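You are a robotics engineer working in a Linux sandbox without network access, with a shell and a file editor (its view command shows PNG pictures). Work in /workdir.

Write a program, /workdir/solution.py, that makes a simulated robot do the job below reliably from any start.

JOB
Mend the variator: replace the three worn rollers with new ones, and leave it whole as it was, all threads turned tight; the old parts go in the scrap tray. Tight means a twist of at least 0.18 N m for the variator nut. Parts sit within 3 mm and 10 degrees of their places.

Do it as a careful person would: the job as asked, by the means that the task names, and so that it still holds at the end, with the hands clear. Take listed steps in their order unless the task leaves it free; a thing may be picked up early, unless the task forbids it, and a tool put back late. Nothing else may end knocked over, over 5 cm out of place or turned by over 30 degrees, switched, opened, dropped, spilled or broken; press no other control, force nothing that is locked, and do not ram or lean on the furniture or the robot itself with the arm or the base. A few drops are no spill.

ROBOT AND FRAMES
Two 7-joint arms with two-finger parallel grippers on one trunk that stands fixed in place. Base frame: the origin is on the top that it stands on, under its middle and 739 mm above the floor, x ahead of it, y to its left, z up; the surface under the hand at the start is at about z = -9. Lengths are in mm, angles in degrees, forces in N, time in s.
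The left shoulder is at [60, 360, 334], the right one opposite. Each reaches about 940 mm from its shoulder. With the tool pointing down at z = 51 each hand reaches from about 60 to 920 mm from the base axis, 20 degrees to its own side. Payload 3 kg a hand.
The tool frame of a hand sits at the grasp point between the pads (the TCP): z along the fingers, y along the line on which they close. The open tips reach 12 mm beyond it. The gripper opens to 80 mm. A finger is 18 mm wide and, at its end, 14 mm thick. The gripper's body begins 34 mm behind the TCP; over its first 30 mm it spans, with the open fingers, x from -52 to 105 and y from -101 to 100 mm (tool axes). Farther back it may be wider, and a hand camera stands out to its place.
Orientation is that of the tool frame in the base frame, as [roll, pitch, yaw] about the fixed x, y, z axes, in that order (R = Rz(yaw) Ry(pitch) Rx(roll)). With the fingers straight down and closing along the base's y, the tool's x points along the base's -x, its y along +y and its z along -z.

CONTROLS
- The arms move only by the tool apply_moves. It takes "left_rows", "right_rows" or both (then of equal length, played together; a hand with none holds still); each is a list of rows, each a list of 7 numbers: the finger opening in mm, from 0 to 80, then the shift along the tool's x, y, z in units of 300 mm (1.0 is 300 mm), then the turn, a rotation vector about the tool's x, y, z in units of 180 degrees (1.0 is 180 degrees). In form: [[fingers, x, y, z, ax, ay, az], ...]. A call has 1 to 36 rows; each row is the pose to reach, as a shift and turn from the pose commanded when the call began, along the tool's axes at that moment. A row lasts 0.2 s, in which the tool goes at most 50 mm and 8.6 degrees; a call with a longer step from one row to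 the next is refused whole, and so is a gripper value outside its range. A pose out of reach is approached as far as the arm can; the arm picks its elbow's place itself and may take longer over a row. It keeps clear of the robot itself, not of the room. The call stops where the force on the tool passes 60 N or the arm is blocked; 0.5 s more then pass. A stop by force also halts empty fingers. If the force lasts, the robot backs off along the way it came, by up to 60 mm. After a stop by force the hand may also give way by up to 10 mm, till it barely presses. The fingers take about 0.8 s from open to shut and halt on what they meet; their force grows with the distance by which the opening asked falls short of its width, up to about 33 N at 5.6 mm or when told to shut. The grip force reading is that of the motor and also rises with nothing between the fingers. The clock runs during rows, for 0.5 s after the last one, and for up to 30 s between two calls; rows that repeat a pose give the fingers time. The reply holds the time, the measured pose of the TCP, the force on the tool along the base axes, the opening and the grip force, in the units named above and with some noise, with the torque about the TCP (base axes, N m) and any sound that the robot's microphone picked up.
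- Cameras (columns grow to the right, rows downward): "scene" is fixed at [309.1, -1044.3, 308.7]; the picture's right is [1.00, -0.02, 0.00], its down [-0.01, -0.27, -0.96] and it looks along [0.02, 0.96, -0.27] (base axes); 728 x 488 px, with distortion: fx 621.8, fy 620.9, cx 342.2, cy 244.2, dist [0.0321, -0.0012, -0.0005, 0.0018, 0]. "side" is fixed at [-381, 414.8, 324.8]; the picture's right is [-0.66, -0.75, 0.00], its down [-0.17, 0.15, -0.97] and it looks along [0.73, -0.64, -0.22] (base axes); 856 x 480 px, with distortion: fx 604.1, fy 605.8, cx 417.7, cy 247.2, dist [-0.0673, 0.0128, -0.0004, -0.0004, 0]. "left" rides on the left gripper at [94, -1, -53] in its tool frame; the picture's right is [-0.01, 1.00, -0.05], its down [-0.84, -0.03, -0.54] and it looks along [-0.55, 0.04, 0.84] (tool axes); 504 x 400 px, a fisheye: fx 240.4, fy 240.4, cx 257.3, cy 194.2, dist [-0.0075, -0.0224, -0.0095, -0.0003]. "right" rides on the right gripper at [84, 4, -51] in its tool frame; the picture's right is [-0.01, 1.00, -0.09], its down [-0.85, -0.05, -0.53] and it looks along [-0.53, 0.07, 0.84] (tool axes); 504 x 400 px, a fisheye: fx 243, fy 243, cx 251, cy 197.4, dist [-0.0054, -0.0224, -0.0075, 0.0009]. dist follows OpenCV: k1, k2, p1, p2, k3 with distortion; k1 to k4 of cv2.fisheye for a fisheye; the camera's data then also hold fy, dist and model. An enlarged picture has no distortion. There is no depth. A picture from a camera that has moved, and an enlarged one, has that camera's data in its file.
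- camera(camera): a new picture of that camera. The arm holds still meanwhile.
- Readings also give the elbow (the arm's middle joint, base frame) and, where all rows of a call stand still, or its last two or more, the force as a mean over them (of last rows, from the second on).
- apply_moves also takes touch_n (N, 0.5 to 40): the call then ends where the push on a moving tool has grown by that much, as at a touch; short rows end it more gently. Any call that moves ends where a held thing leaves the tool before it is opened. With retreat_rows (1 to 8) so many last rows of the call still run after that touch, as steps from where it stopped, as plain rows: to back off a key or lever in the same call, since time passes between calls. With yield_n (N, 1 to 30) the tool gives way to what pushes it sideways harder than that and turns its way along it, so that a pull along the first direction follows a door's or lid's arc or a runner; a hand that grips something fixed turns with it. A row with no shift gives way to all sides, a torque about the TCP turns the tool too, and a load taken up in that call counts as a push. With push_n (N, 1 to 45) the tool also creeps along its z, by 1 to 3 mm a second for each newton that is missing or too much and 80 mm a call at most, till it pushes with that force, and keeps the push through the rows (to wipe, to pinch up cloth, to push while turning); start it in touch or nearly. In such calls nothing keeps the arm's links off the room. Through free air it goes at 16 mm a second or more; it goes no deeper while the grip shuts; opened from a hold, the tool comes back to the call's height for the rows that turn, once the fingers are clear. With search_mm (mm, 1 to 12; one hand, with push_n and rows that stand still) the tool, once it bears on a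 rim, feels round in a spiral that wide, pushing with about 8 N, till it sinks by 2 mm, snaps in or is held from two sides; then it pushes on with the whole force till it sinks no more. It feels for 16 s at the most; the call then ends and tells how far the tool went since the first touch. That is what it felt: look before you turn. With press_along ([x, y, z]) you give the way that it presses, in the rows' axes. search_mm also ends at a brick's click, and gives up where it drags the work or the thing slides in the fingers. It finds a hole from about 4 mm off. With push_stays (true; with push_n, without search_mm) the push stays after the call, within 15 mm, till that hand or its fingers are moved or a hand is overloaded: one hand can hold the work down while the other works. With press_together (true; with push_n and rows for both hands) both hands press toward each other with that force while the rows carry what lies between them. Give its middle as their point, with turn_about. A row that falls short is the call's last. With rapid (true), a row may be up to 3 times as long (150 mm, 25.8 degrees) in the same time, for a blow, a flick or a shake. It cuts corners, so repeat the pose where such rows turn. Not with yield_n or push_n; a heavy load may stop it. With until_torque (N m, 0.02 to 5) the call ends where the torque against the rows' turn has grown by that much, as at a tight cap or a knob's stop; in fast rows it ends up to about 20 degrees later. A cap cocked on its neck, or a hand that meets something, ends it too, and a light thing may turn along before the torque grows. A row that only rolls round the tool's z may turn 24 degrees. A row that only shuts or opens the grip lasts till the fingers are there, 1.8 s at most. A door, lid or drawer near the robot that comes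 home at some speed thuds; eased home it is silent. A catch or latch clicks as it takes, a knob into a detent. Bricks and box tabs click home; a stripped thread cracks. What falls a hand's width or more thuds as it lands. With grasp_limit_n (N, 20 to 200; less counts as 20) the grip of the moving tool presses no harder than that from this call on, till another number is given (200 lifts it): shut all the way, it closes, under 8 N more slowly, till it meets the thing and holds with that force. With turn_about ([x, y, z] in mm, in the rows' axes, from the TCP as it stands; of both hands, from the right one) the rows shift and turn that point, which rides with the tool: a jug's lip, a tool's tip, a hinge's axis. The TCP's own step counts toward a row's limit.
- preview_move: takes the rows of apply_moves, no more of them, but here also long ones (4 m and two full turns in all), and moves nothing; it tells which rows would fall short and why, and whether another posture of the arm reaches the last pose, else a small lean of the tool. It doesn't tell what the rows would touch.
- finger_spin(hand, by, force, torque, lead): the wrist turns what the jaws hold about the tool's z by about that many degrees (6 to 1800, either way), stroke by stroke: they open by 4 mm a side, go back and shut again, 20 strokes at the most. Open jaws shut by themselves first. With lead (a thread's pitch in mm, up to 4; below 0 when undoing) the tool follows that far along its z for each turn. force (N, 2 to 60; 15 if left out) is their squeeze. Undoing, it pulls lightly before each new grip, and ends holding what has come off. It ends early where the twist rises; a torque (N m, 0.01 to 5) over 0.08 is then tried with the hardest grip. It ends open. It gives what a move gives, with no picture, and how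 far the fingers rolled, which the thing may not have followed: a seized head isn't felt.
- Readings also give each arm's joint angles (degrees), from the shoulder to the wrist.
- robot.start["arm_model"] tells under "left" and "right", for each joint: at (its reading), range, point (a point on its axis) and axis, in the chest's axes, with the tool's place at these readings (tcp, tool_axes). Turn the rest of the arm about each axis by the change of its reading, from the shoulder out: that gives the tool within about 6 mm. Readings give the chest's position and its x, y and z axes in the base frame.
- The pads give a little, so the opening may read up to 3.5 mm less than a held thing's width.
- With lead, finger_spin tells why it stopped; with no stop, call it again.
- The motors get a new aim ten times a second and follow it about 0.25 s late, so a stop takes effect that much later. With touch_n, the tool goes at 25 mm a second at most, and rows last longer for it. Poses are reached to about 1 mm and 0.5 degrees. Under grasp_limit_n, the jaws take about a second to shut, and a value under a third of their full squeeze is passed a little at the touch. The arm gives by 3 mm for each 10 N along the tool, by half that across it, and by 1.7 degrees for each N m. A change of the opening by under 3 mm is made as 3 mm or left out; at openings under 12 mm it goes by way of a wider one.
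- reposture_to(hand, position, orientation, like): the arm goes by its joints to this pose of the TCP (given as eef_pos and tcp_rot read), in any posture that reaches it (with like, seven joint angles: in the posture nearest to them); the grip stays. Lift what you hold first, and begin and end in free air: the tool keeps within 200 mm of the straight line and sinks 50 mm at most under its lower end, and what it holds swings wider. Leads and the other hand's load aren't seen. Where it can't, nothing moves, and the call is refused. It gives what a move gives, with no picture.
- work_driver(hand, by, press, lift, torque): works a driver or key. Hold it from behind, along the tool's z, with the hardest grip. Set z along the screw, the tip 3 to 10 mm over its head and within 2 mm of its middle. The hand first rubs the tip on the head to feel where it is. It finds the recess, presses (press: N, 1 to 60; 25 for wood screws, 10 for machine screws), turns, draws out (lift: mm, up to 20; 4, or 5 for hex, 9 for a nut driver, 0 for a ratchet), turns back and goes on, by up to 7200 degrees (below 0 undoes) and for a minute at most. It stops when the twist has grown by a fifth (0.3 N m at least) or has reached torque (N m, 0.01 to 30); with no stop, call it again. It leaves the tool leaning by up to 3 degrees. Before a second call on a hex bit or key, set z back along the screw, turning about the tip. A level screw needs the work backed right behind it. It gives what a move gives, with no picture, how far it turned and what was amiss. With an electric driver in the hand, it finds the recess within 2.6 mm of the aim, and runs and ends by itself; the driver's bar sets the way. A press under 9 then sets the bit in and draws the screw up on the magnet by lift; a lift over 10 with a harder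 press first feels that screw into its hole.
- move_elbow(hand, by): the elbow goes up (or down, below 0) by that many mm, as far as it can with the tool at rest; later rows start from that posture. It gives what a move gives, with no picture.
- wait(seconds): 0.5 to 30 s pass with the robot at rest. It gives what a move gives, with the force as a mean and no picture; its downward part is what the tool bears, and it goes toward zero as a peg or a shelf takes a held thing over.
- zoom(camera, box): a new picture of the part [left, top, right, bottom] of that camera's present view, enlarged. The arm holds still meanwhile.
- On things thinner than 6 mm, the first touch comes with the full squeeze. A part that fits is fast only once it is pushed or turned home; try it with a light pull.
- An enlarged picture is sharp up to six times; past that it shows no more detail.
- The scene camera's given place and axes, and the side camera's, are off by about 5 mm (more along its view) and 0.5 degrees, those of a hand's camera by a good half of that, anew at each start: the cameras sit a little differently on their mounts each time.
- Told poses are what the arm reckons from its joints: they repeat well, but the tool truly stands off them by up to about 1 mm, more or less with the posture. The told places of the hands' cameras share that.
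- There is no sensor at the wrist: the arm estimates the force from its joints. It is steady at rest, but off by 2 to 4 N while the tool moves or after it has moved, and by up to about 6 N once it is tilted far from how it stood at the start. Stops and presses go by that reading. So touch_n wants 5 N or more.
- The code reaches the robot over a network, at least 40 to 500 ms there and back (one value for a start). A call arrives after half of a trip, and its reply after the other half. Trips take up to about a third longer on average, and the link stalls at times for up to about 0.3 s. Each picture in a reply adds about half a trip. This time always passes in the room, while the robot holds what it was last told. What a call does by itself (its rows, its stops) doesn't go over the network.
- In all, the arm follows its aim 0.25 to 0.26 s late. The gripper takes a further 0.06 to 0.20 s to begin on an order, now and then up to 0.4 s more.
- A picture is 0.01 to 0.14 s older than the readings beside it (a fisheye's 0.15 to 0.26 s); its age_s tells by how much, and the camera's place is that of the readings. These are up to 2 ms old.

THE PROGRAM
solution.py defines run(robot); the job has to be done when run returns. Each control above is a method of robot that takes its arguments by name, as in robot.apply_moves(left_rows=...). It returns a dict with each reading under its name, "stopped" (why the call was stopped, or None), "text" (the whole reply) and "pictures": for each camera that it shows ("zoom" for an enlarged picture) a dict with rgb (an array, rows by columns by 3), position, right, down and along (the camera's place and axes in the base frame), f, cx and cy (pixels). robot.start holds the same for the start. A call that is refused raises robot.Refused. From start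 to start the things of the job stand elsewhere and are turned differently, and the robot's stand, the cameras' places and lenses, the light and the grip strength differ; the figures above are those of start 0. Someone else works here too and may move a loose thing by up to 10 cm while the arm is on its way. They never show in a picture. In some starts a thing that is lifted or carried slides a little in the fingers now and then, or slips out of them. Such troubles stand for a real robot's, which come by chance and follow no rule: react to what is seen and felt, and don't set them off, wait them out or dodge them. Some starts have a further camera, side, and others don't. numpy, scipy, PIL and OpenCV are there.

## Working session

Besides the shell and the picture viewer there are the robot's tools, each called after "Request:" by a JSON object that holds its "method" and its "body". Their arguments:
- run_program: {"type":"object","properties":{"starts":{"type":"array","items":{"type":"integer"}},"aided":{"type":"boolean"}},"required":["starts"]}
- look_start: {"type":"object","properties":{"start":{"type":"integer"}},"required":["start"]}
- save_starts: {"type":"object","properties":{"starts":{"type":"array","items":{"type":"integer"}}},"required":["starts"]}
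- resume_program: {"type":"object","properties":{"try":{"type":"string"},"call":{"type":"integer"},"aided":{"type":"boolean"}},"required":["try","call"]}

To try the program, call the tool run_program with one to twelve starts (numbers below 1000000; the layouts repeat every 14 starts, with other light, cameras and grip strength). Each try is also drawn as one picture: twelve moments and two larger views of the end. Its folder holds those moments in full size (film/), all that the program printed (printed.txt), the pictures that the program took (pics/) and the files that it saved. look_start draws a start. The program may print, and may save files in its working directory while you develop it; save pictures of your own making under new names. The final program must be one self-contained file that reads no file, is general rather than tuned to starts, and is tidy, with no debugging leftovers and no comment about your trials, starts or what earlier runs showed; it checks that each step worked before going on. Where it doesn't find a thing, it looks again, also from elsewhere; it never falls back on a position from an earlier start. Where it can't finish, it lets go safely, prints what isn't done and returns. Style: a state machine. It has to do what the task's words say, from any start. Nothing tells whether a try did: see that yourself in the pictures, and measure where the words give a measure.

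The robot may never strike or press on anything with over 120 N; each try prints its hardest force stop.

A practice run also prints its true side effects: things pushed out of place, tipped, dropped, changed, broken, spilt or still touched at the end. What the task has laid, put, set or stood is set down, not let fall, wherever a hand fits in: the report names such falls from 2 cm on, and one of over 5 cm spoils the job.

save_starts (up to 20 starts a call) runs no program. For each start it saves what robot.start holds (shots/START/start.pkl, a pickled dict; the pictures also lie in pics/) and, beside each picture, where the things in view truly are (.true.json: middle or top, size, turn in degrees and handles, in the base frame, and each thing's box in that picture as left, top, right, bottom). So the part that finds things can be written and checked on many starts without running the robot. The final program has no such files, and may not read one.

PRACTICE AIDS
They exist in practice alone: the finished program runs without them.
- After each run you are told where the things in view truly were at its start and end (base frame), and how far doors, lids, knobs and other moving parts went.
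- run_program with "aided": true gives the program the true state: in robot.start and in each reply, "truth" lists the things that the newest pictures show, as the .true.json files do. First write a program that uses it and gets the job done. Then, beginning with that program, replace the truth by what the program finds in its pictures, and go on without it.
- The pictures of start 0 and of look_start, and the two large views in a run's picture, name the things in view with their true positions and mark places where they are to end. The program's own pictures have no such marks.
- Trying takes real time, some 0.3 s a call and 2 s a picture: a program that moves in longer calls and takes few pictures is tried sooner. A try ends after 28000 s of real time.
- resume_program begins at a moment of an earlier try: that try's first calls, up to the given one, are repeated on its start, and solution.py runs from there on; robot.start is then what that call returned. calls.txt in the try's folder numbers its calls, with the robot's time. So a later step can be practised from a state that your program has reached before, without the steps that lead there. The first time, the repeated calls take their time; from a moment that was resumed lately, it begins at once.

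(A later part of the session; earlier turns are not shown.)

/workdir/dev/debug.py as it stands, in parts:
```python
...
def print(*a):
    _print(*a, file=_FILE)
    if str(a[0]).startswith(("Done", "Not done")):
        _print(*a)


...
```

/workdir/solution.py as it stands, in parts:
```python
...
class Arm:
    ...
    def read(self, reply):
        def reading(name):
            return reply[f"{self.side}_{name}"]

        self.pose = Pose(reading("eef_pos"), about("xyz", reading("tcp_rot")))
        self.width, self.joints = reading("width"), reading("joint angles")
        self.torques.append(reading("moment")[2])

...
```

View /tmp/m.jpg

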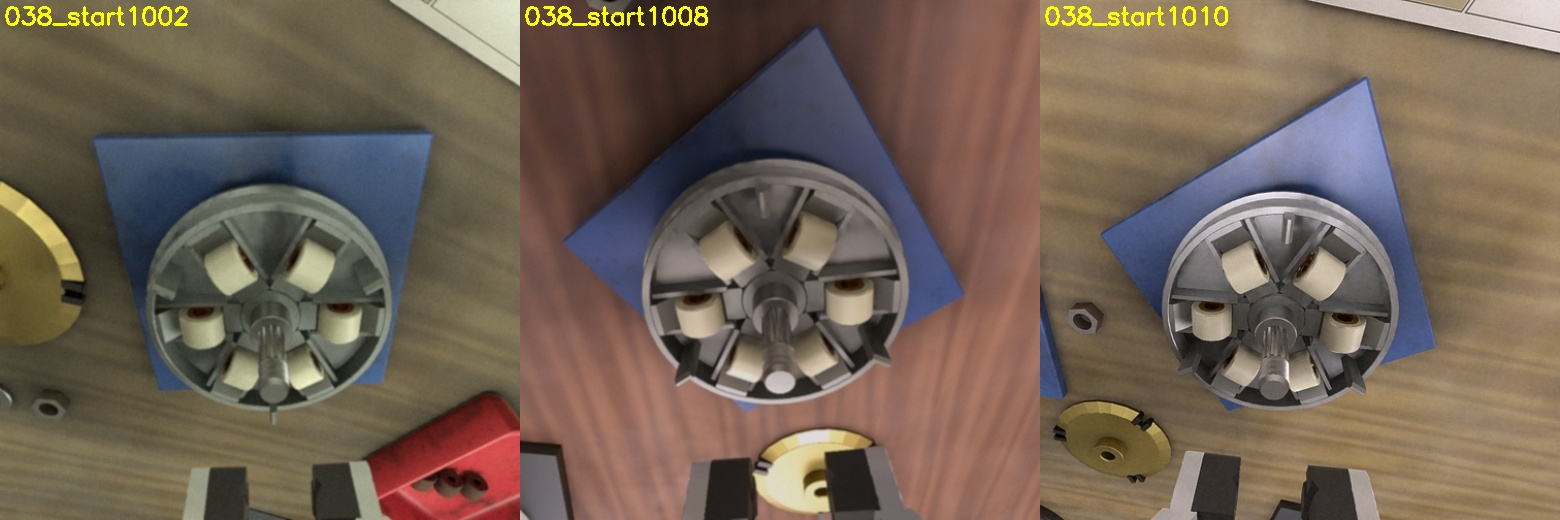

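Request:
{"method": "run_program", "body": {"starts": [1012,1013,1014,1015,1016,1017,1018,1019,1020,1021,1022,1024]}}

```text
start 1012: the program ran to its end; ended at 931 s after 602 calls; force stops 0; side effects: none; picture: runs/039_start1012/film.png
truly, at the start (base frame, mm): variator pulley middle [358.0, -187.0, 39.0], turned -60.0 degrees; cream roller middle [168.0, 121.0, 11.0], turned -170.0 degrees; cream roller middle [172.0, 155.0, 11.0], turned -170.0 degrees; cream roller middle [189.0, 59.0, 11.0], turned -170.0 degrees; ramp plate middle [358.0, -187.0, 52.0], turned -60.0 degrees; starter gear middle [358.0, -187.0, 64.0], turned -60.0 degrees; thick washer middle [358.0, -187.0, 71.0], turned -60.0 degrees; variator nut middle [358.0, -187.0, 81.0], turned -147.0 degrees; scrap tray top [390.0, -472.0, -4.0], turned -53.0 degrees; variator leaflet middle [586.0, -125.0, 130.0], turned -79.0 degrees; scrap tray middle [390.0, -472.0, 10.0], turned -53.0 degrees; red towel middle [621.0, -460.0, 13.0], its own corners [[635.0, -458.0, -7.0], [508.0, -428.0, -4.0], [603.0, -534.0, -4.0], [693.0, -457.0, -7.0]], 20% lying open; black rag middle [450.0, 172.0, 9.0], its own corners [[497.0, 223.0, 5.0], [453.0, 204.0, -7.0], [483.0, 185.0, 16.0], [498.0, 173.0, -7.0]], 23% lying open
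truly, at the end (base frame, mm): variator pulley middle [358.0, -186.0, 39.0], turned -60.0 degrees; cream roller middle [374.0, -214.0, 37.0], turned -60.0 degrees; cream roller middle [390.0, -186.0, 37.0], turned 0.0 degrees; cream roller middle [342.0, -159.0, 37.0], turned -60.0 degrees; cream roller middle [326.0, -186.0, 37.0], turned 0.0 degrees; cream roller middle [374.0, -159.0, 37.0], turned -120.0 degrees; cream roller middle [341.0, -214.0, 37.0], turned -120.0 degrees; ramp plate middle [358.0, -186.0, 52.0], turned -61.0 degrees; starter gear middle [358.0, -186.0, 64.0], turned -61.0 degrees; thick washer middle [358.0, -186.0, 71.0], turned -70.0 degrees; variator nut middle [358.0, -186.0, 78.0], turned 89.0 degrees; worn roller middle [354.0, -461.0, 6.0], turned 111.0 degrees; worn roller middle [384.0, -435.0, 6.0], turned 111.0 degrees; worn roller middle [393.0, -463.0, 6.0], turned 111.0 degrees; scrap tray top [391.0, -474.0, -4.0], turned -53.0 degrees; variator leaflet middle [586.0, -125.0, 130.0], turned -79.0 degrees
FETCH: the plate is not to be had where it was seen
START_NUT: the nut does not go onto the shaft
Done: the variator is mended.

start 1013: the program ran to its end; ended at 1002 s after 565 calls; force stops 0; side effects: none; picture: runs/039_start1013/film.png
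truly, at the start (base frame, mm): variator pulley middle [342.0, -175.0, 44.0], turned -77.0 degrees; cream roller middle [350.0, -207.0, 42.0], turned -77.0 degrees; cream roller middle [197.0, 239.0, 16.0], turned -171.0 degrees; cream roller middle [205.0, 190.0, 16.0], turned 5.0 degrees; cream roller middle [213.0, 142.0, 16.0], turned -173.0 degrees; cream roller middle [318.0, -197.0, 42.0], turned -137.0 degrees; ramp plate middle [342.0, -175.0, 58.0], turned -77.0 degrees; starter gear middle [342.0, -175.0, 71.0], turned -77.0 degrees; thick washer middle [342.0, -175.0, 78.0], turned -77.0 degrees; variator nut middle [342.0, -175.0, 85.0], turned -77.0 degrees; scrap tray top [441.0, -347.0, 1.0], turned -74.0 degrees; variator leaflet middle [631.0, -64.0, 139.0], turned -84.0 degrees; scrap tray middle [441.0, -347.0, 13.0], turned -74.0 degrees; red towel middle [666.0, -385.0, 17.0], its own corners [[679.0, -384.0, -2.0], [555.0, -345.0, 0.0], [642.0, -458.0, 1.0], [737.0, -387.0, -2.0]], 20% lying open; black rag middle [540.0, 257.0, 14.0], its own corners [[590.0, 305.0, 9.0], [546.0, 289.0, -3.0], [574.0, 269.0, 21.0], [588.0, 255.0, -3.0]], 23% lying open; blue roller board middle [293.0, 175.0, 7.0], turned -81.0 degrees
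truly, at the end (base frame, mm): variator pulley middle [353.0, -170.0, 44.0], turned -77.0 degrees; cream roller middle [360.0, -202.0, 43.0], turned -77.0 degrees; cream roller middle [322.0, -161.0, 43.0], turned -17.0 degrees; cream roller middle [377.0, -147.0, 42.0], turned 43.0 degrees; cream roller middle [345.0, -138.0, 43.0], turned 103.0 degrees; cream roller middle [384.0, -179.0, 43.0], turned 162.0 degrees; cream roller middle [329.0, -192.0, 43.0], turned -137.0 degrees; ramp plate middle [352.0, -170.0, 58.0], turned -77.0 degrees; starter gear middle [353.0, -170.0, 71.0], turned -77.0 degrees; thick washer middle [353.0, -170.0, 78.0], turned -79.0 degrees; variator nut middle [353.0, -170.0, 85.0], turned 70.0 degrees; worn roller middle [439.0, -348.0, 11.0], turned 119.0 degrees; worn roller middle [433.0, -324.0, 11.0], turned 118.0 degrees; worn roller middle [439.0, -374.0, 11.0], turned 118.0 degrees; scrap tray top [442.0, -347.0, 1.0], turned -74.0 degrees; scrap tray middle [442.0, -347.0, 13.0], turned -74.0 degrees
Done: the variator is mended.

start 1014: the program ran to its end; ended at 830 s after 559 calls; force stops 0; side effects: none; picture: runs/039_start1014/film.png
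truly, at the start (base frame, mm): variator pulley middle [221.0, -147.0, 38.0], turned -124.0 degrees; cream roller middle [231.0, 233.0, 10.0], turned -160.0 degrees; cream roller middle [243.0, 273.0, 10.0], turned -177.0 degrees; cream roller middle [254.0, 162.0, 10.0], turned 176.0 degrees; ramp plate middle [221.0, -147.0, 51.0], turned -124.0 degrees; starter gear middle [221.0, -147.0, 64.0], turned -124.0 degrees; thick washer middle [221.0, -147.0, 70.0], turned -124.0 degrees; variator nut middle [221.0, -147.0, 80.0], turned 135.0 degrees; scrap tray top [386.0, -321.0, -5.0], turned -85.0 degrees; scrap tray middle [386.0, -321.0, 9.0], turned -85.0 degrees; red towel middle [607.0, -418.0, 12.0], its own corners [[620.0, -418.0, -8.0], [499.0, -371.0, -5.0], [579.0, -489.0, -4.0], [678.0, -425.0, -8.0]], 20% lying open; variator leaflet middle [616.0, -42.0, 128.0], turned -89.0 degrees; black rag middle [522.0, 231.0, 8.0], its own corners [[575.0, 275.0, 4.0], [529.0, 262.0, -8.0], [556.0, 240.0, 16.0], [569.0, 226.0, -8.0]], 23% lying open
truly, at the end (base frame, mm): variator pulley middle [225.0, -146.0, 38.0], turned -124.0 degrees; cream roller middle [207.0, -173.0, 36.0], turned -124.0 degrees; cream roller middle [242.0, -119.0, 36.0], turned -124.0 degrees; cream roller middle [256.0, -148.0, 36.0], turned -4.0 degrees; cream roller middle [192.0, -144.0, 36.0], turned -4.0 degrees; cream roller middle [211.0, -117.0, 36.0], turned 116.0 degrees; cream roller middle [239.0, -174.0, 36.0], turned 116.0 degrees; ramp plate middle [225.0, -146.0, 51.0], turned -124.0 degrees; starter gear middle [225.0, -146.0, 64.0], turned -124.0 degrees; thick washer middle [224.0, -146.0, 70.0], turned -126.0 degrees; variator nut middle [225.0, -146.0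, 77.0], turned -91.0 degrees; worn roller middle [372.0, -305.0, 5.0], turned 115.0 degrees; worn roller middle [385.0, -322.0, 5.0], turned 117.0 degrees; worn roller middle [398.0, -349.0, 5.0], turned 115.0 degrees; scrap tray top [386.0, -321.0, -5.0], turned -85.0 degrees; scrap tray middle [386.0, -321.0, 9.0], turned -85.0 degrees
Done: the variator is mended.

start 1015: the program ran to its end; ended at 980 s after 591 calls; force stops 0; side effects: none; picture: runs/039_start1015/film.png
truly, at the start (base frame, mm): variator pulley middle [217.0, -245.0, 40.0], turned -72.0 degrees; cream roller middle [200.0, 210.0, 13.0], turned -175.0 degrees; cream roller middle [210.0, 148.0, 13.0], turned 177.0 degrees; cream roller middle [208.0, 117.0, 13.0], turned -174.0 degrees; ramp plate middle [217.0, -245.0, 52.0], turned -72.0 degrees; starter gear middle [217.0, -245.0, 65.0], turned -72.0 degrees; thick washer middle [217.0, -245.0, 71.0], turned -72.0 degrees; variator nut middle [217.0, -245.0, 78.0], turned -72.0 degrees; worn roller middle [226.0, -274.0, 38.0], turned -72.0 degrees; scrap tray top [404.0, -444.0, -1.0], turned -87.0 degrees; variator leaflet middle [606.0, -99.0, 136.0], turned -85.0 degrees; scrap tray middle [404.0, -444.0, 13.0], turned -87.0 degrees; black rag middle [510.0, 200.0, 12.0], its own corners [[558.0, 250.0, 7.0], [515.0, 232.0, -4.0], [544.0, 213.0, 19.0], [558.0, 200.0, -4.0]], 23% lying open; blue roller board middle [286.0, 143.0, 4.0], turned -85.0 degrees; red towel middle [666.0, -436.0, 15.0], its own corners [[679.0, -435.0, -4.0], [553.0, -401.0, -2.0], [646.0, -510.0, -1.0], [737.0, -435.0, -4.0]], 20% lying open
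truly, at the end (base frame, mm): variator pulley middle [220.0, -248.0, 40.0], turned -71.0 degrees; cream roller middle [230.0, -277.0, 38.0], turned 109.0 degrees; cream roller middle [250.0, -254.0, 38.0], turned -11.0 degrees; cream roller middle [190.0, -242.0, 38.0], turned -11.0 degrees; cream roller middle [210.0, -219.0, 38.0], turned 109.0 degrees; cream roller middle [240.0, -225.0, 38.0], turned -131.0 degrees; cream roller middle [200.0, -271.0, 38.0], turned -131.0 degrees; ramp plate middle [220.0, -248.0, 52.0], turned -71.0 degrees; starter gear middle [220.0, -248.0, 65.0], turned -72.0 degrees; thick washer middle [220.0, -248.0, 71.0], turned -73.0 degrees; variator nut middle [220.0, -248.0, 78.0], turned -25.0 degrees; worn roller middle [382.0, -406.0, 9.0], turned 113.0 degrees; worn roller middle [422.0, -409.0, 9.0], turned 113.0 degrees; worn roller middle [383.0, -439.0, 9.0], turned 113.0 degrees; scrap tray top [405.0, -446.0, -1.0], turned -87.0 degrees; variator leaflet middle [606.0, -99.0, 136.0], turned -85.0 degrees
Done: the variator is mended.

start 1016: the program ran to its end; ended at 1025 s after 602 calls; force stops 0; side effects: none; picture: runs/039_start1016/film.png
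truly, at the start (base frame, mm): variator pulley middle [326.0, -196.0, 43.0], turned -60.0 degrees; cream roller middle [167.0, 126.0, 16.0], turned -175.0 degrees; cream roller middle [180.0, 178.0, 16.0], turned -174.0 degrees; cream roller middle [168.0, 95.0, 16.0], turned -162.0 degrees; ramp plate middle [326.0, -196.0, 56.0], turned -60.0 degrees; starter gear middle [326.0, -196.0, 68.0], turned -60.0 degrees; thick washer middle [326.0, -196.0, 74.0], turned -60.0 degrees; variator nut middle [326.0, -196.0, 81.0], turned -60.0 degrees; scrap tray top [292.0, -402.0, 3.0], turned -108.0 degrees; red towel middle [580.0, -494.0, 19.0], its own corners [[593.0, -495.0, 0.0], [472.0, -447.0, 2.0], [551.0, -566.0, 3.0], [651.0, -502.0, 0.0]], 20% lying open; variator leaflet middle [580.0, -157.0, 139.0], turned -83.0 degrees; scrap tray middle [292.0, -402.0, 18.0], turned -108.0 degrees; black rag middle [498.0, 155.0, 16.0], its own corners [[551.0, 199.0, 11.0], [505.0, 186.0, -1.0], [532.0, 164.0, 23.0], [545.0, 149.0, -1.0]], 23% lying open; blue roller board middle [266.0, 112.0, 8.0], turned -84.0 degrees
truly, at the end (base frame, mm): variator pulley middle [328.0, -197.0, 43.0], turned -59.0 degrees; cream roller middle [344.0, -224.0, 42.0], turned -59.0 degrees; cream roller middle [313.0, -224.0, 41.0], turned 61.0 degrees; cream roller middle [343.0, -171.0, 41.0], turned 61.0 degrees; cream roller middle [359.0, -197.0, 41.0], turned -179.0 degrees; cream roller middle [297.0, -198.0, 41.0], turned -179.0 degrees; cream roller middle [312.0, -171.0, 42.0], turned -59.0 degrees; ramp plate middle [328.0, -197.0, 56.0], turned -59.0 degrees; starter gear middle [328.0, -198.0, 68.0], turned -59.0 degrees; thick washer middle [328.0, -198.0, 74.0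], turned -61.0 degrees; variator nut middle [328.0, -197.0, 81.0], turned 41.0 degrees; worn roller middle [284.0, -386.0, 12.0], turned 107.0 degrees; worn roller middle [292.0, -407.0, 13.0], turned 107.0 degrees; worn roller middle [284.0, -366.0, 12.0], turned 107.0 degrees; scrap tray top [292.0, -403.0, 3.0], turned -108.0 degrees; variator leaflet middle [580.0, -157.0, 139.0], turned -83.0 degrees
Done: the variator is mended.

start 1017: the program ran to its end; ended at 990 s after 647 calls; force stops 0; side effects: none; picture: runs/039_start1017/film.png
truly, at the start (base frame, mm): variator pulley middle [188.0, -124.0, 39.0], turned -43.0 degrees; cream roller middle [211.0, -146.0, 38.0], turned -43.0 degrees; cream roller middle [247.0, 219.0, 12.0], turned -171.0 degrees; cream roller middle [239.0, 267.0, 12.0], turned -171.0 degrees; cream roller middle [254.0, 172.0, 12.0], turned -171.0 degrees; ramp plate middle [188.0, -124.0, 53.0], turned -43.0 degrees; starter gear middle [188.0, -124.0, 65.0], turned -43.0 degrees; thick washer middle [188.0, -124.0, 72.0], turned -43.0 degrees; variator nut middle [188.0, -124.0, 79.0], turned 46.0 degrees; worn roller middle [219.0, -115.0, 38.0], turned 17.0 degrees; worn roller middle [181.0, -155.0, 38.0], turned -103.0 degrees; scrap tray top [337.0, -337.0, -3.0], turned -99.0 degrees; black rag middle [531.0, 229.0, 10.0], its own corners [[586.0, 271.0, 6.0], [540.0, 260.0, -6.0], [566.0, 237.0, 17.0], [578.0, 222.0, -6.0]], 23% lying open; variator leaflet middle [632.0, -96.0, 129.0], turned -87.0 degrees; blue roller board middle [332.0, 204.0, 3.0], turned -81.0 degrees; scrap tray middle [337.0, -337.0, 10.0], turned -99.0 degrees
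truly, at the end (base frame, mm): variator pulley middle [187.0, -121.0, 39.0], turned -43.0 degrees; cream roller middle [211.0, -143.0, 38.0], turned -43.0 degrees; cream roller middle [164.0, -99.0, 38.0], turned -43.0 degrees; cream roller middle [180.0, -152.0, 38.0], turned 77.0 degrees; cream roller middle [218.0, -112.0, 38.0], turned -163.0 degrees; ramp plate middle [187.0, -121.0, 53.0], turned -44.0 degrees; starter gear middle [187.0, -121.0, 65.0], turned -59.0 degrees; thick washer middle [187.0, -121.0, 72.0], turned -86.0 degrees; variator nut middle [187.0, -121.0, 79.0], turned 8.0 degrees; worn roller middle [327.0, -321.0, 7.0], turned 111.0 degrees; worn roller middle [335.0, -344.0, 7.0], turned 112.0 degrees; worn roller middle [349.0, -360.0, 7.0], turned 111.0 degrees; scrap tray top [337.0, -338.0, -3.0], turned -99.0 degrees; scrap tray middle [337.0, -338.0, 10.0], turned -99.0 degrees; variator leaflet middle [632.0, -96.0, 129.0], turned -87.0 degrees; blue roller board middle [332.0, 204.0, 3.0], turned -81.0 degrees
FETCH: the fingers missed the washer
FETCH: the washer is not to be had where it was seen
Done: the variator is mended.

start 1018: the program ran to its end; ended at 843 s after 549 calls; force stops 0; side effects: none; picture: runs/039_start1018/film.png
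truly, at the start (base frame, mm): variator pulley middle [354.0, -174.0, 42.0], turned -92.0 degrees; cream roller middle [148.0, 78.0, 16.0], turned -168.0 degrees; cream roller middle [113.0, 121.0, 16.0], turned -155.0 degrees; cream roller middle [161.0, 33.0, 16.0], turned -164.0 degrees; ramp plate middle [354.0, -174.0, 55.0], turned -92.0 degrees; starter gear middle [354.0, -174.0, 67.0], turned -92.0 degrees; thick washer middle [354.0, -174.0, 74.0], turned -92.0 degrees; variator nut middle [354.0, -174.0, 84.0], turned -149.0 degrees; scrap tray top [390.0, -431.0, 2.0], turned -55.0 degrees; variator leaflet middle [624.0, -130.0, 135.0], turned -75.0 degrees; black rag middle [467.0, 138.0, 15.0], its own corners [[513.0, 189.0, 10.0], [470.0, 171.0, -2.0], [500.0, 152.0, 22.0], [515.0, 139.0, -2.0]], 23% lying open; scrap tray middle [390.0, -431.0, 17.0], turned -55.0 degrees; red towel middle [639.0, -493.0, 18.0], its own corners [[653.0, -491.0, -1.0], [526.0, -461.0, 1.0], [621.0, -567.0, 2.0], [711.0, -490.0, -1.0]], 20% lying open; blue roller board middle [232.0, 73.0, 7.0], turned -74.0 degrees
truly, at the end (base frame, mm): variator pulley middle [354.0, -177.0, 42.0], turned -96.0 degrees; cream roller middle [352.0, -207.0, 41.0], turned -96.0 degrees; cream roller middle [357.0, -146.0, 41.0], turned -96.0 degrees; cream roller middle [383.0, -164.0, 41.0], turned 24.0 degrees; cream roller middle [327.0, -189.0, 41.0], turned -156.0 degrees; cream roller middle [330.0, -159.0, 41.0], turned 144.0 degrees; cream roller middle [379.0, -194.0, 41.0], turned 144.0 degrees; ramp plate middle [354.0, -177.0, 55.0], turned -96.0 degrees; starter gear middle [354.0, -176.0, 67.0], turned -96.0 degrees; thick washer middle [354.0, -176.0, 74.0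], turned -97.0 degrees; variator nut middle [354.0, -177.0, 81.0], turned -7.0 degrees; worn roller middle [371.0, -426.0, 12.0], turned 114.0 degrees; worn roller middle [375.0, -396.0, 12.0], turned 112.0 degrees; worn roller middle [408.0, -415.0, 12.0], turned 112.0 degrees; scrap tray top [391.0, -432.0, 2.0], turned -55.0 degrees; variator leaflet middle [624.0, -130.0, 135.0], turned -75.0 degrees
Done: the variator is mended.

start 1019: the program ran to its end; ended at 847 s after 601 calls; force stops 0; side effects: none; picture: runs/039_start1019/film.png
truly, at the start (base frame, mm): variator pulley middle [160.0, -135.0, 40.0], turned -87.0 degrees; cream roller middle [212.0, 229.0, 13.0], turned -175.0 degrees; cream roller middle [186.0, -118.0, 38.0], turned 33.0 degrees; cream roller middle [216.0, 182.0, 13.0], turned -175.0 degrees; cream roller middle [201.0, 138.0, 13.0], turned -170.0 degrees; ramp plate middle [160.0, -135.0, 53.0], turned -87.0 degrees; starter gear middle [160.0, -135.0, 65.0], turned -87.0 degrees; thick washer middle [160.0, -135.0, 72.0], turned -87.0 degrees; variator nut middle [160.0, -135.0, 81.0], turned 43.0 degrees; scrap tray top [355.0, -344.0, -1.0], turned -91.0 degrees; variator leaflet middle [589.0, -73.0, 132.0], turned -88.0 degrees; scrap tray middle [355.0, -344.0, 12.0], turned -91.0 degrees; red towel middle [639.0, -439.0, 15.0], its own corners [[652.0, -439.0, -4.0], [530.0, -393.0, -2.0], [611.0, -510.0, -1.0], [710.0, -444.0, -4.0]], 20% lying open; black rag middle [543.0, 209.0, 12.0], its own corners [[595.0, 254.0, 7.0], [550.0, 240.0, -5.0], [577.0, 218.0, 19.0], [591.0, 204.0, -5.0]], 23% lying open
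truly, at the end (base frame, mm): variator pulley middle [165.0, -131.0, 40.0], turned -87.0 degrees; cream roller middle [166.0, -162.0, 38.0], turned -87.0 degrees; cream roller middle [138.0, -147.0, 38.0], turned 33.0 degrees; cream roller middle [190.0, -114.0, 38.0], turned 33.0 degrees; cream roller middle [163.0, -100.0, 38.0], turned -87.0 degrees; cream roller middle [137.0, -117.0, 38.0], turned 153.0 degrees; cream roller middle [192.0, -145.0, 38.0], turned 153.0 degrees; ramp plate middle [165.0, -131.0, 53.0], turned -87.0 degrees; starter gear middle [165.0, -131.0, 65.0], turned -72.0 degrees; thick washer middle [165.0, -131.0, 71.0], turned -80.0 degrees; variator nut middle [165.0, -131.0, 78.0], turned 1.0 degrees; worn roller middle [353.0, -349.0, 8.0], turned 112.0 degrees; worn roller middle [341.0, -329.0, 8.0], turned 113.0 degrees; worn roller middle [359.0, -372.0, 8.0], turned 113.0 degrees; scrap tray top [356.0, -345.0, -1.0], turned -91.0 degrees; scrap tray middle [356.0, -345.0, 12.0], turned -91.0 degrees
PUT_ON: the plate does not go into its place
Done: the variator is mended.

start 1020: the program ran to its end; ended at 997 s after 590 calls; force stops 0; side effects: none; picture: runs/039_start1020/film.png
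truly, at the start (base frame, mm): variator pulley middle [280.0, -88.0, 42.0], turned -117.0 degrees; cream roller middle [240.0, 260.0, 16.0], turned 166.0 degrees; cream roller middle [229.0, 215.0, 16.0], turned -10.0 degrees; cream roller middle [251.0, 305.0, 16.0], turned 166.0 degrees; ramp plate middle [280.0, -88.0, 55.0], turned -117.0 degrees; starter gear middle [280.0, -88.0, 67.0], turned -117.0 degrees; thick washer middle [280.0, -88.0, 74.0], turned -117.0 degrees; variator nut middle [280.0, -88.0, 83.0], turned 170.0 degrees; scrap tray top [324.0, -326.0, 2.0], turned -64.0 degrees; red towel middle [568.0, -367.0, 18.0], its own corners [[581.0, -369.0, -1.0], [465.0, -310.0, 1.0], [533.0, -436.0, 2.0], [638.0, -381.0, -1.0]], 20% lying open; variator leaflet middle [603.0, -18.0, 122.0], turned -94.0 degrees; black rag middle [544.0, 287.0, 15.0], its own corners [[600.0, 326.0, 10.0], [554.0, 317.0, -1.0], [579.0, 293.0, 22.0], [590.0, 277.0, -1.0]], 23% lying open; scrap tray middle [324.0, -326.0, 15.0], turned -64.0 degrees
truly, at the end (base frame, mm): variator pulley middle [278.0, -89.0, 42.0], turned -117.0 degrees; cream roller middle [265.0, -116.0, 41.0], turned -117.0 degrees; cream roller middle [295.0, -114.0, 41.0], turned -57.0 degrees; cream roller middle [248.0, -90.0, 41.0], turned 3.0 degrees; cream roller middle [309.0, -87.0, 41.0], turned 3.0 degrees; cream roller middle [262.0, -63.0, 41.0], turned 123.0 degrees; cream roller middle [292.0, -61.0, 41.0], turned -117.0 degrees; ramp plate middle [278.0, -89.0, 55.0], turned -118.0 degrees; starter gear middle [278.0, -89.0, 67.0], turned 151.0 degrees; thick washer middle [279.0, -89.0, 74.0], turned 148.0 degrees; variator nut middle [278.0, -89.0, 80.0], turned 7.0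 degrees; worn roller middle [325.0, -355.0, 11.0], turned 111.0 degrees; worn roller middle [323.0, -333.0, 11.0], turned 111.0 degrees; worn roller middle [312.0, -311.0, 11.0], turned 111.0 degrees; scrap tray top [324.0, -328.0, 2.0], turned -65.0 degrees; scrap tray middle [324.0, -328.0, 15.0], turned -65.0 degrees
FETCH: the fingers missed the new roller
FETCH: the new roller is not to be had where it was seen
Done: the variator is mended.

start 1021: the program ran to its end; ended at 810 s after 596 calls; force stops 0; side effects: none; picture: runs/039_start1021/film.png
truly, at the start (base frame, mm): variator pulley middle [368.0, -235.0, 42.0], turned -79.0 degrees; cream roller middle [374.0, -266.0, 40.0], turned -79.0 degrees; cream roller middle [212.0, 188.0, 15.0], turned -154.0 degrees; cream roller middle [243.0, 132.0, 15.0], turned -161.0 degrees; cream roller middle [213.0, 221.0, 15.0], turned -161.0 degrees; ramp plate middle [368.0, -235.0, 55.0], turned -79.0 degrees; starter gear middle [368.0, -235.0, 67.0], turned -79.0 degrees; thick washer middle [368.0, -235.0, 74.0], turned -79.0 degrees; variator nut middle [368.0, -235.0, 82.0], turned -123.0 degrees; worn roller middle [345.0, -256.0, 40.0], turned -139.0 degrees; scrap tray top [405.0, -405.0, 1.0], turned -87.0 degrees; variator leaflet middle [639.0, -66.0, 123.0], turned -74.0 degrees; black rag middle [492.0, 210.0, 14.0], its own corners [[541.0, 259.0, 10.0], [497.0, 241.0, -2.0], [526.0, 222.0, 21.0], [540.0, 209.0, -2.0]], 23% lying open; scrap tray middle [405.0, -405.0, 14.0], turned -87.0 degrees; blue roller board middle [312.0, 175.0, 7.0], turned -71.0 degrees; red towel middle [645.0, -427.0, 18.0], its own corners [[658.0, -426.0, -2.0], [532.0, -391.0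, 1.0], [624.0, -501.0, 1.0], [716.0, -427.0, -2.0]], 20% lying open
truly, at the end (base frame, mm): variator pulley middle [379.0, -217.0, 42.0], turned -82.0 degrees; cream roller middle [383.0, -248.0, 41.0], turned -82.0 degrees; cream roller middle [408.0, -229.0, 41.0], turned -22.0 degrees; cream roller middle [350.0, -206.0, 41.0], turned -22.0 degrees; cream roller middle [375.0, -187.0, 41.0], turned 98.0 degrees; cream roller middle [403.0, -198.0, 41.0], turned -142.0 degrees; cream roller middle [355.0, -236.0, 41.0], turned 38.0 degrees; ramp plate middle [379.0, -217.0, 55.0], turned -82.0 degrees; starter gear middle [379.0, -217.0, 67.0], turned -88.0 degrees; thick washer middle [379.0, -217.0, 74.0], turned -98.0 degrees; variator nut middle [379.0, -217.0, 80.0], turned 119.0 degrees; worn roller middle [414.0, -411.0, 11.0], turned 115.0 degrees; worn roller middle [397.0, -391.0, 11.0], turned 115.0 degrees; worn roller middle [391.0, -363.0, 11.0], turned 114.0 degrees; scrap tray top [405.0, -405.0, 1.0], turned -87.0 degrees; variator leaflet middle [639.0, -66.0, 123.0], turned -74.0 degrees
TIGHTEN: the nut is not tight yet
Done: the variator is mended.

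start 1022: the program ran to its end; ended at 937 s after 568 calls; force stops 0; side effects: none; picture: runs/039_start1022/film.png
truly, at the start (base frame, mm): variator pulley middle [221.0, -129.0, 37.0], turned -48.0 degrees; cream roller middle [243.0, 121.0, 9.0], turned -177.0 degrees; cream roller middle [230.0, -98.0, 35.0], turned 72.0 degrees; cream roller middle [227.0, 211.0, 9.0], turned -3.0 degrees; cream roller middle [228.0, 159.0, 9.0], turned -160.0 degrees; ramp plate middle [221.0, -129.0, 50.0], turned -48.0 degrees; starter gear middle [221.0, -129.0, 63.0], turned -48.0 degrees; thick washer middle [221.0, -129.0, 69.0], turned -48.0 degrees; variator nut middle [221.0, -129.0, 76.0], turned -48.0 degrees; worn roller middle [252.0, -122.0, 35.0], turned 12.0 degrees; scrap tray top [370.0, -458.0, -6.0], turned -103.0 degrees; black rag middle [530.0, 188.0, 8.0], its own corners [[580.0, 234.0, 3.0], [536.0, 219.0, -9.0], [564.0, 198.0, 15.0], [577.0, 185.0, -9.0]], 23% lying open; variator leaflet middle [610.0, -95.0, 118.0], turned -78.0 degrees; red towel middle [646.0, -456.0, 11.0], its own corners [[659.0, -456.0, -8.0], [536.0, -414.0, -6.0], [621.0, -529.0, -5.0], [717.0, -460.0, -9.0]], 20% lying open; scrap tray middle [370.0, -458.0, 7.0], turned -103.0 degrees; blue roller board middle [329.0, 138.0, 0.0], turned -76.0 degrees
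truly, at the end (base frame, mm): variator pulley middle [223.0, -132.0, 37.0], turned -47.0 degrees; cream roller middle [245.0, -155.0, 35.0], turned -47.0 degrees; cream roller middle [254.0, -125.0, 35.0], turned -167.0 degrees; cream roller middle [232.0, -101.0, 35.0], turned 73.0 degrees; cream roller middle [214.0, -163.0, 35.0], turned -107.0 degrees; cream roller middle [192.0, -139.0, 35.0], turned -167.0 degrees; cream roller middle [201.0, -108.0, 35.0], turned -47.0 degrees; ramp plate middle [223.0, -132.0, 50.0], turned -47.0 degrees; starter gear middle [223.0, -132.0, 63.0], turned -47.0 degrees; thick washer middle [223.0, -132.0, 69.0], turned -47.0 degrees; variator nut middle [223.0, -132.0, 76.0], turned 71.0 degrees; worn roller middle [361.0, -449.0, 4.0], turned 111.0 degrees; worn roller middle [395.0, -436.0, 4.0], turned 110.0 degrees; worn roller middle [356.0, -419.0, 4.0], turned 111.0 degrees; scrap tray top [370.0, -459.0, -6.0], turned -103.0 degrees; variator leaflet middle [610.0, -95.0, 118.0], turned -78.0 degrees
Done: the variator is mended.

start 1024: the program ran to its end; ended at 997 s after 581 calls; force stops 0; side effects: none; picture: runs/039_start1024/film.png
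truly, at the start (base frame, mm): variator pulley middle [303.0, -273.0, 37.0], turned -140.0 degrees; cream roller middle [247.0, 66.0, 10.0], turned -173.0 degrees; cream roller middle [249.0, 37.0, 10.0], turned -163.0 degrees; cream roller middle [242.0, 112.0, 10.0], turned -173.0 degrees; ramp plate middle [303.0, -273.0, 50.0], turned -140.0 degrees; starter gear middle [303.0, -273.0, 62.0], turned -140.0 degrees; thick washer middle [303.0, -273.0, 69.0], turned -140.0 degrees; variator nut middle [303.0, -273.0, 75.0], turned -140.0 degrees; scrap tray top [380.0, -498.0, -4.0], turned -93.0 degrees; variator leaflet middle [586.0, -221.0, 134.0], turned -86.0 degrees; black rag middle [564.0, 69.0, 10.0], its own corners [[620.0, 109.0, 5.0], [574.0, 100.0, -7.0], [599.0, 75.0, 17.0], [611.0, 60.0, -7.0]], 23% lying open; scrap tray middle [380.0, -498.0, 9.0], turned -93.0 degrees; blue roller board middle [329.0, 47.0, 2.0], turned -83.0 degrees
truly, at the end (base frame, mm): variator pulley middle [307.0, -272.0, 37.0], turned -140.0 degrees; cream roller middle [283.0, -291.0, 36.0], turned -140.0 degrees; cream roller middle [278.0, -261.0, 36.0], turned -20.0 degrees; cream roller middle [336.0, -282.0, 36.0], turned -20.0 degrees; cream roller middle [330.0, -252.0, 36.0], turned 40.0 degrees; cream roller middle [302.0, -242.0, 36.0], turned 100.0 degrees; cream roller middle [312.0, -302.0, 36.0], turned 100.0 degrees; ramp plate middle [307.0, -272.0, 50.0], turned -140.0 degrees; starter gear middle [307.0, -272.0, 62.0], turned -141.0 degrees; thick washer middle [307.0, -271.0, 69.0], turned -145.0 degrees; variator nut middle [307.0, -272.0, 75.0], turned 73.0 degrees; worn roller middle [397.0, -559.0, 6.0], turned -91.0 degrees; worn roller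 middle [357.0, -462.0, 6.0], turned 110.0 degrees; worn roller middle [399.0, -468.0, 6.0], turned 111.0 degrees; scrap tray top [380.0, -499.0, -4.0], turned -93.0 degrees; blue roller board middle [329.0, 47.0, 2.0], turned -83.0 degrees
Done: the variator is mended.
```

```bash
cd /workdir && cmp solution.py final_candidate_1.py && echo same && wc -l solution.py && python3 -c "import ast;ast.parse(open('solution.py').read());print('ok')" && cat /tmp/t4.py && python3 /tmp/t4.py 039_start1017; ls -la /tmp/m.jpg
```

```text
same
1958 solution.py
ok
import glob,json,os,sys,cv2,numpy as np
ims=[]
for run in sys.argv[1:]:
    fs=sorted([f for f in glob.glob(f'/workdir/runs/{run}/pics/*zoom*.png')],key=lambda f:int(os.path.basename(f).split('_')[0]))
    cams=[json.load(open(f[:-4]+'.json')) for f in fs]
    z=np.array([c['position'][2] for c in cams]); P=np.array([c['position'] for c in cams])
    # seat_roller takes two pictures from one leaning pose (camera high); the inspection follows
    idx=[i for i in range(2,len(fs)) if np.linalg.norm(P[i-1]-P[i-2])<1 and 205<z[i-1]<235 and z[i]<200]
    im=cv2.resize(cv2.imread(fs[idx[-2]]),(520,520)); cv2.putText(im,run,(4,24),0,0.8,(0,255,255),2); ims.append(im)
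cv2.imwrite('/tmp/m.jpg',np.hstack(ims))
-rw-r--r-- 1 agent agent 71428 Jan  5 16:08 /tmp/m.jpg
```

View /tmp/m.jpg

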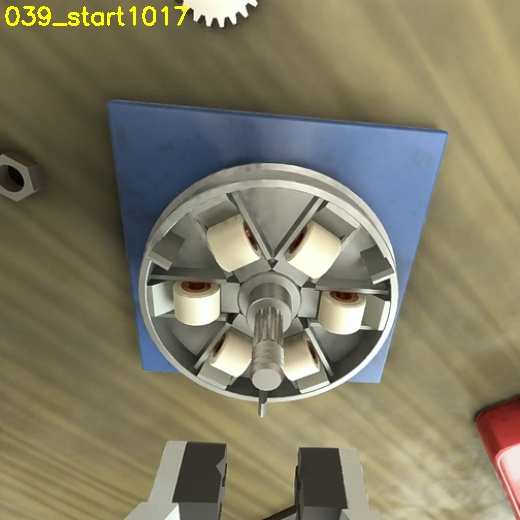

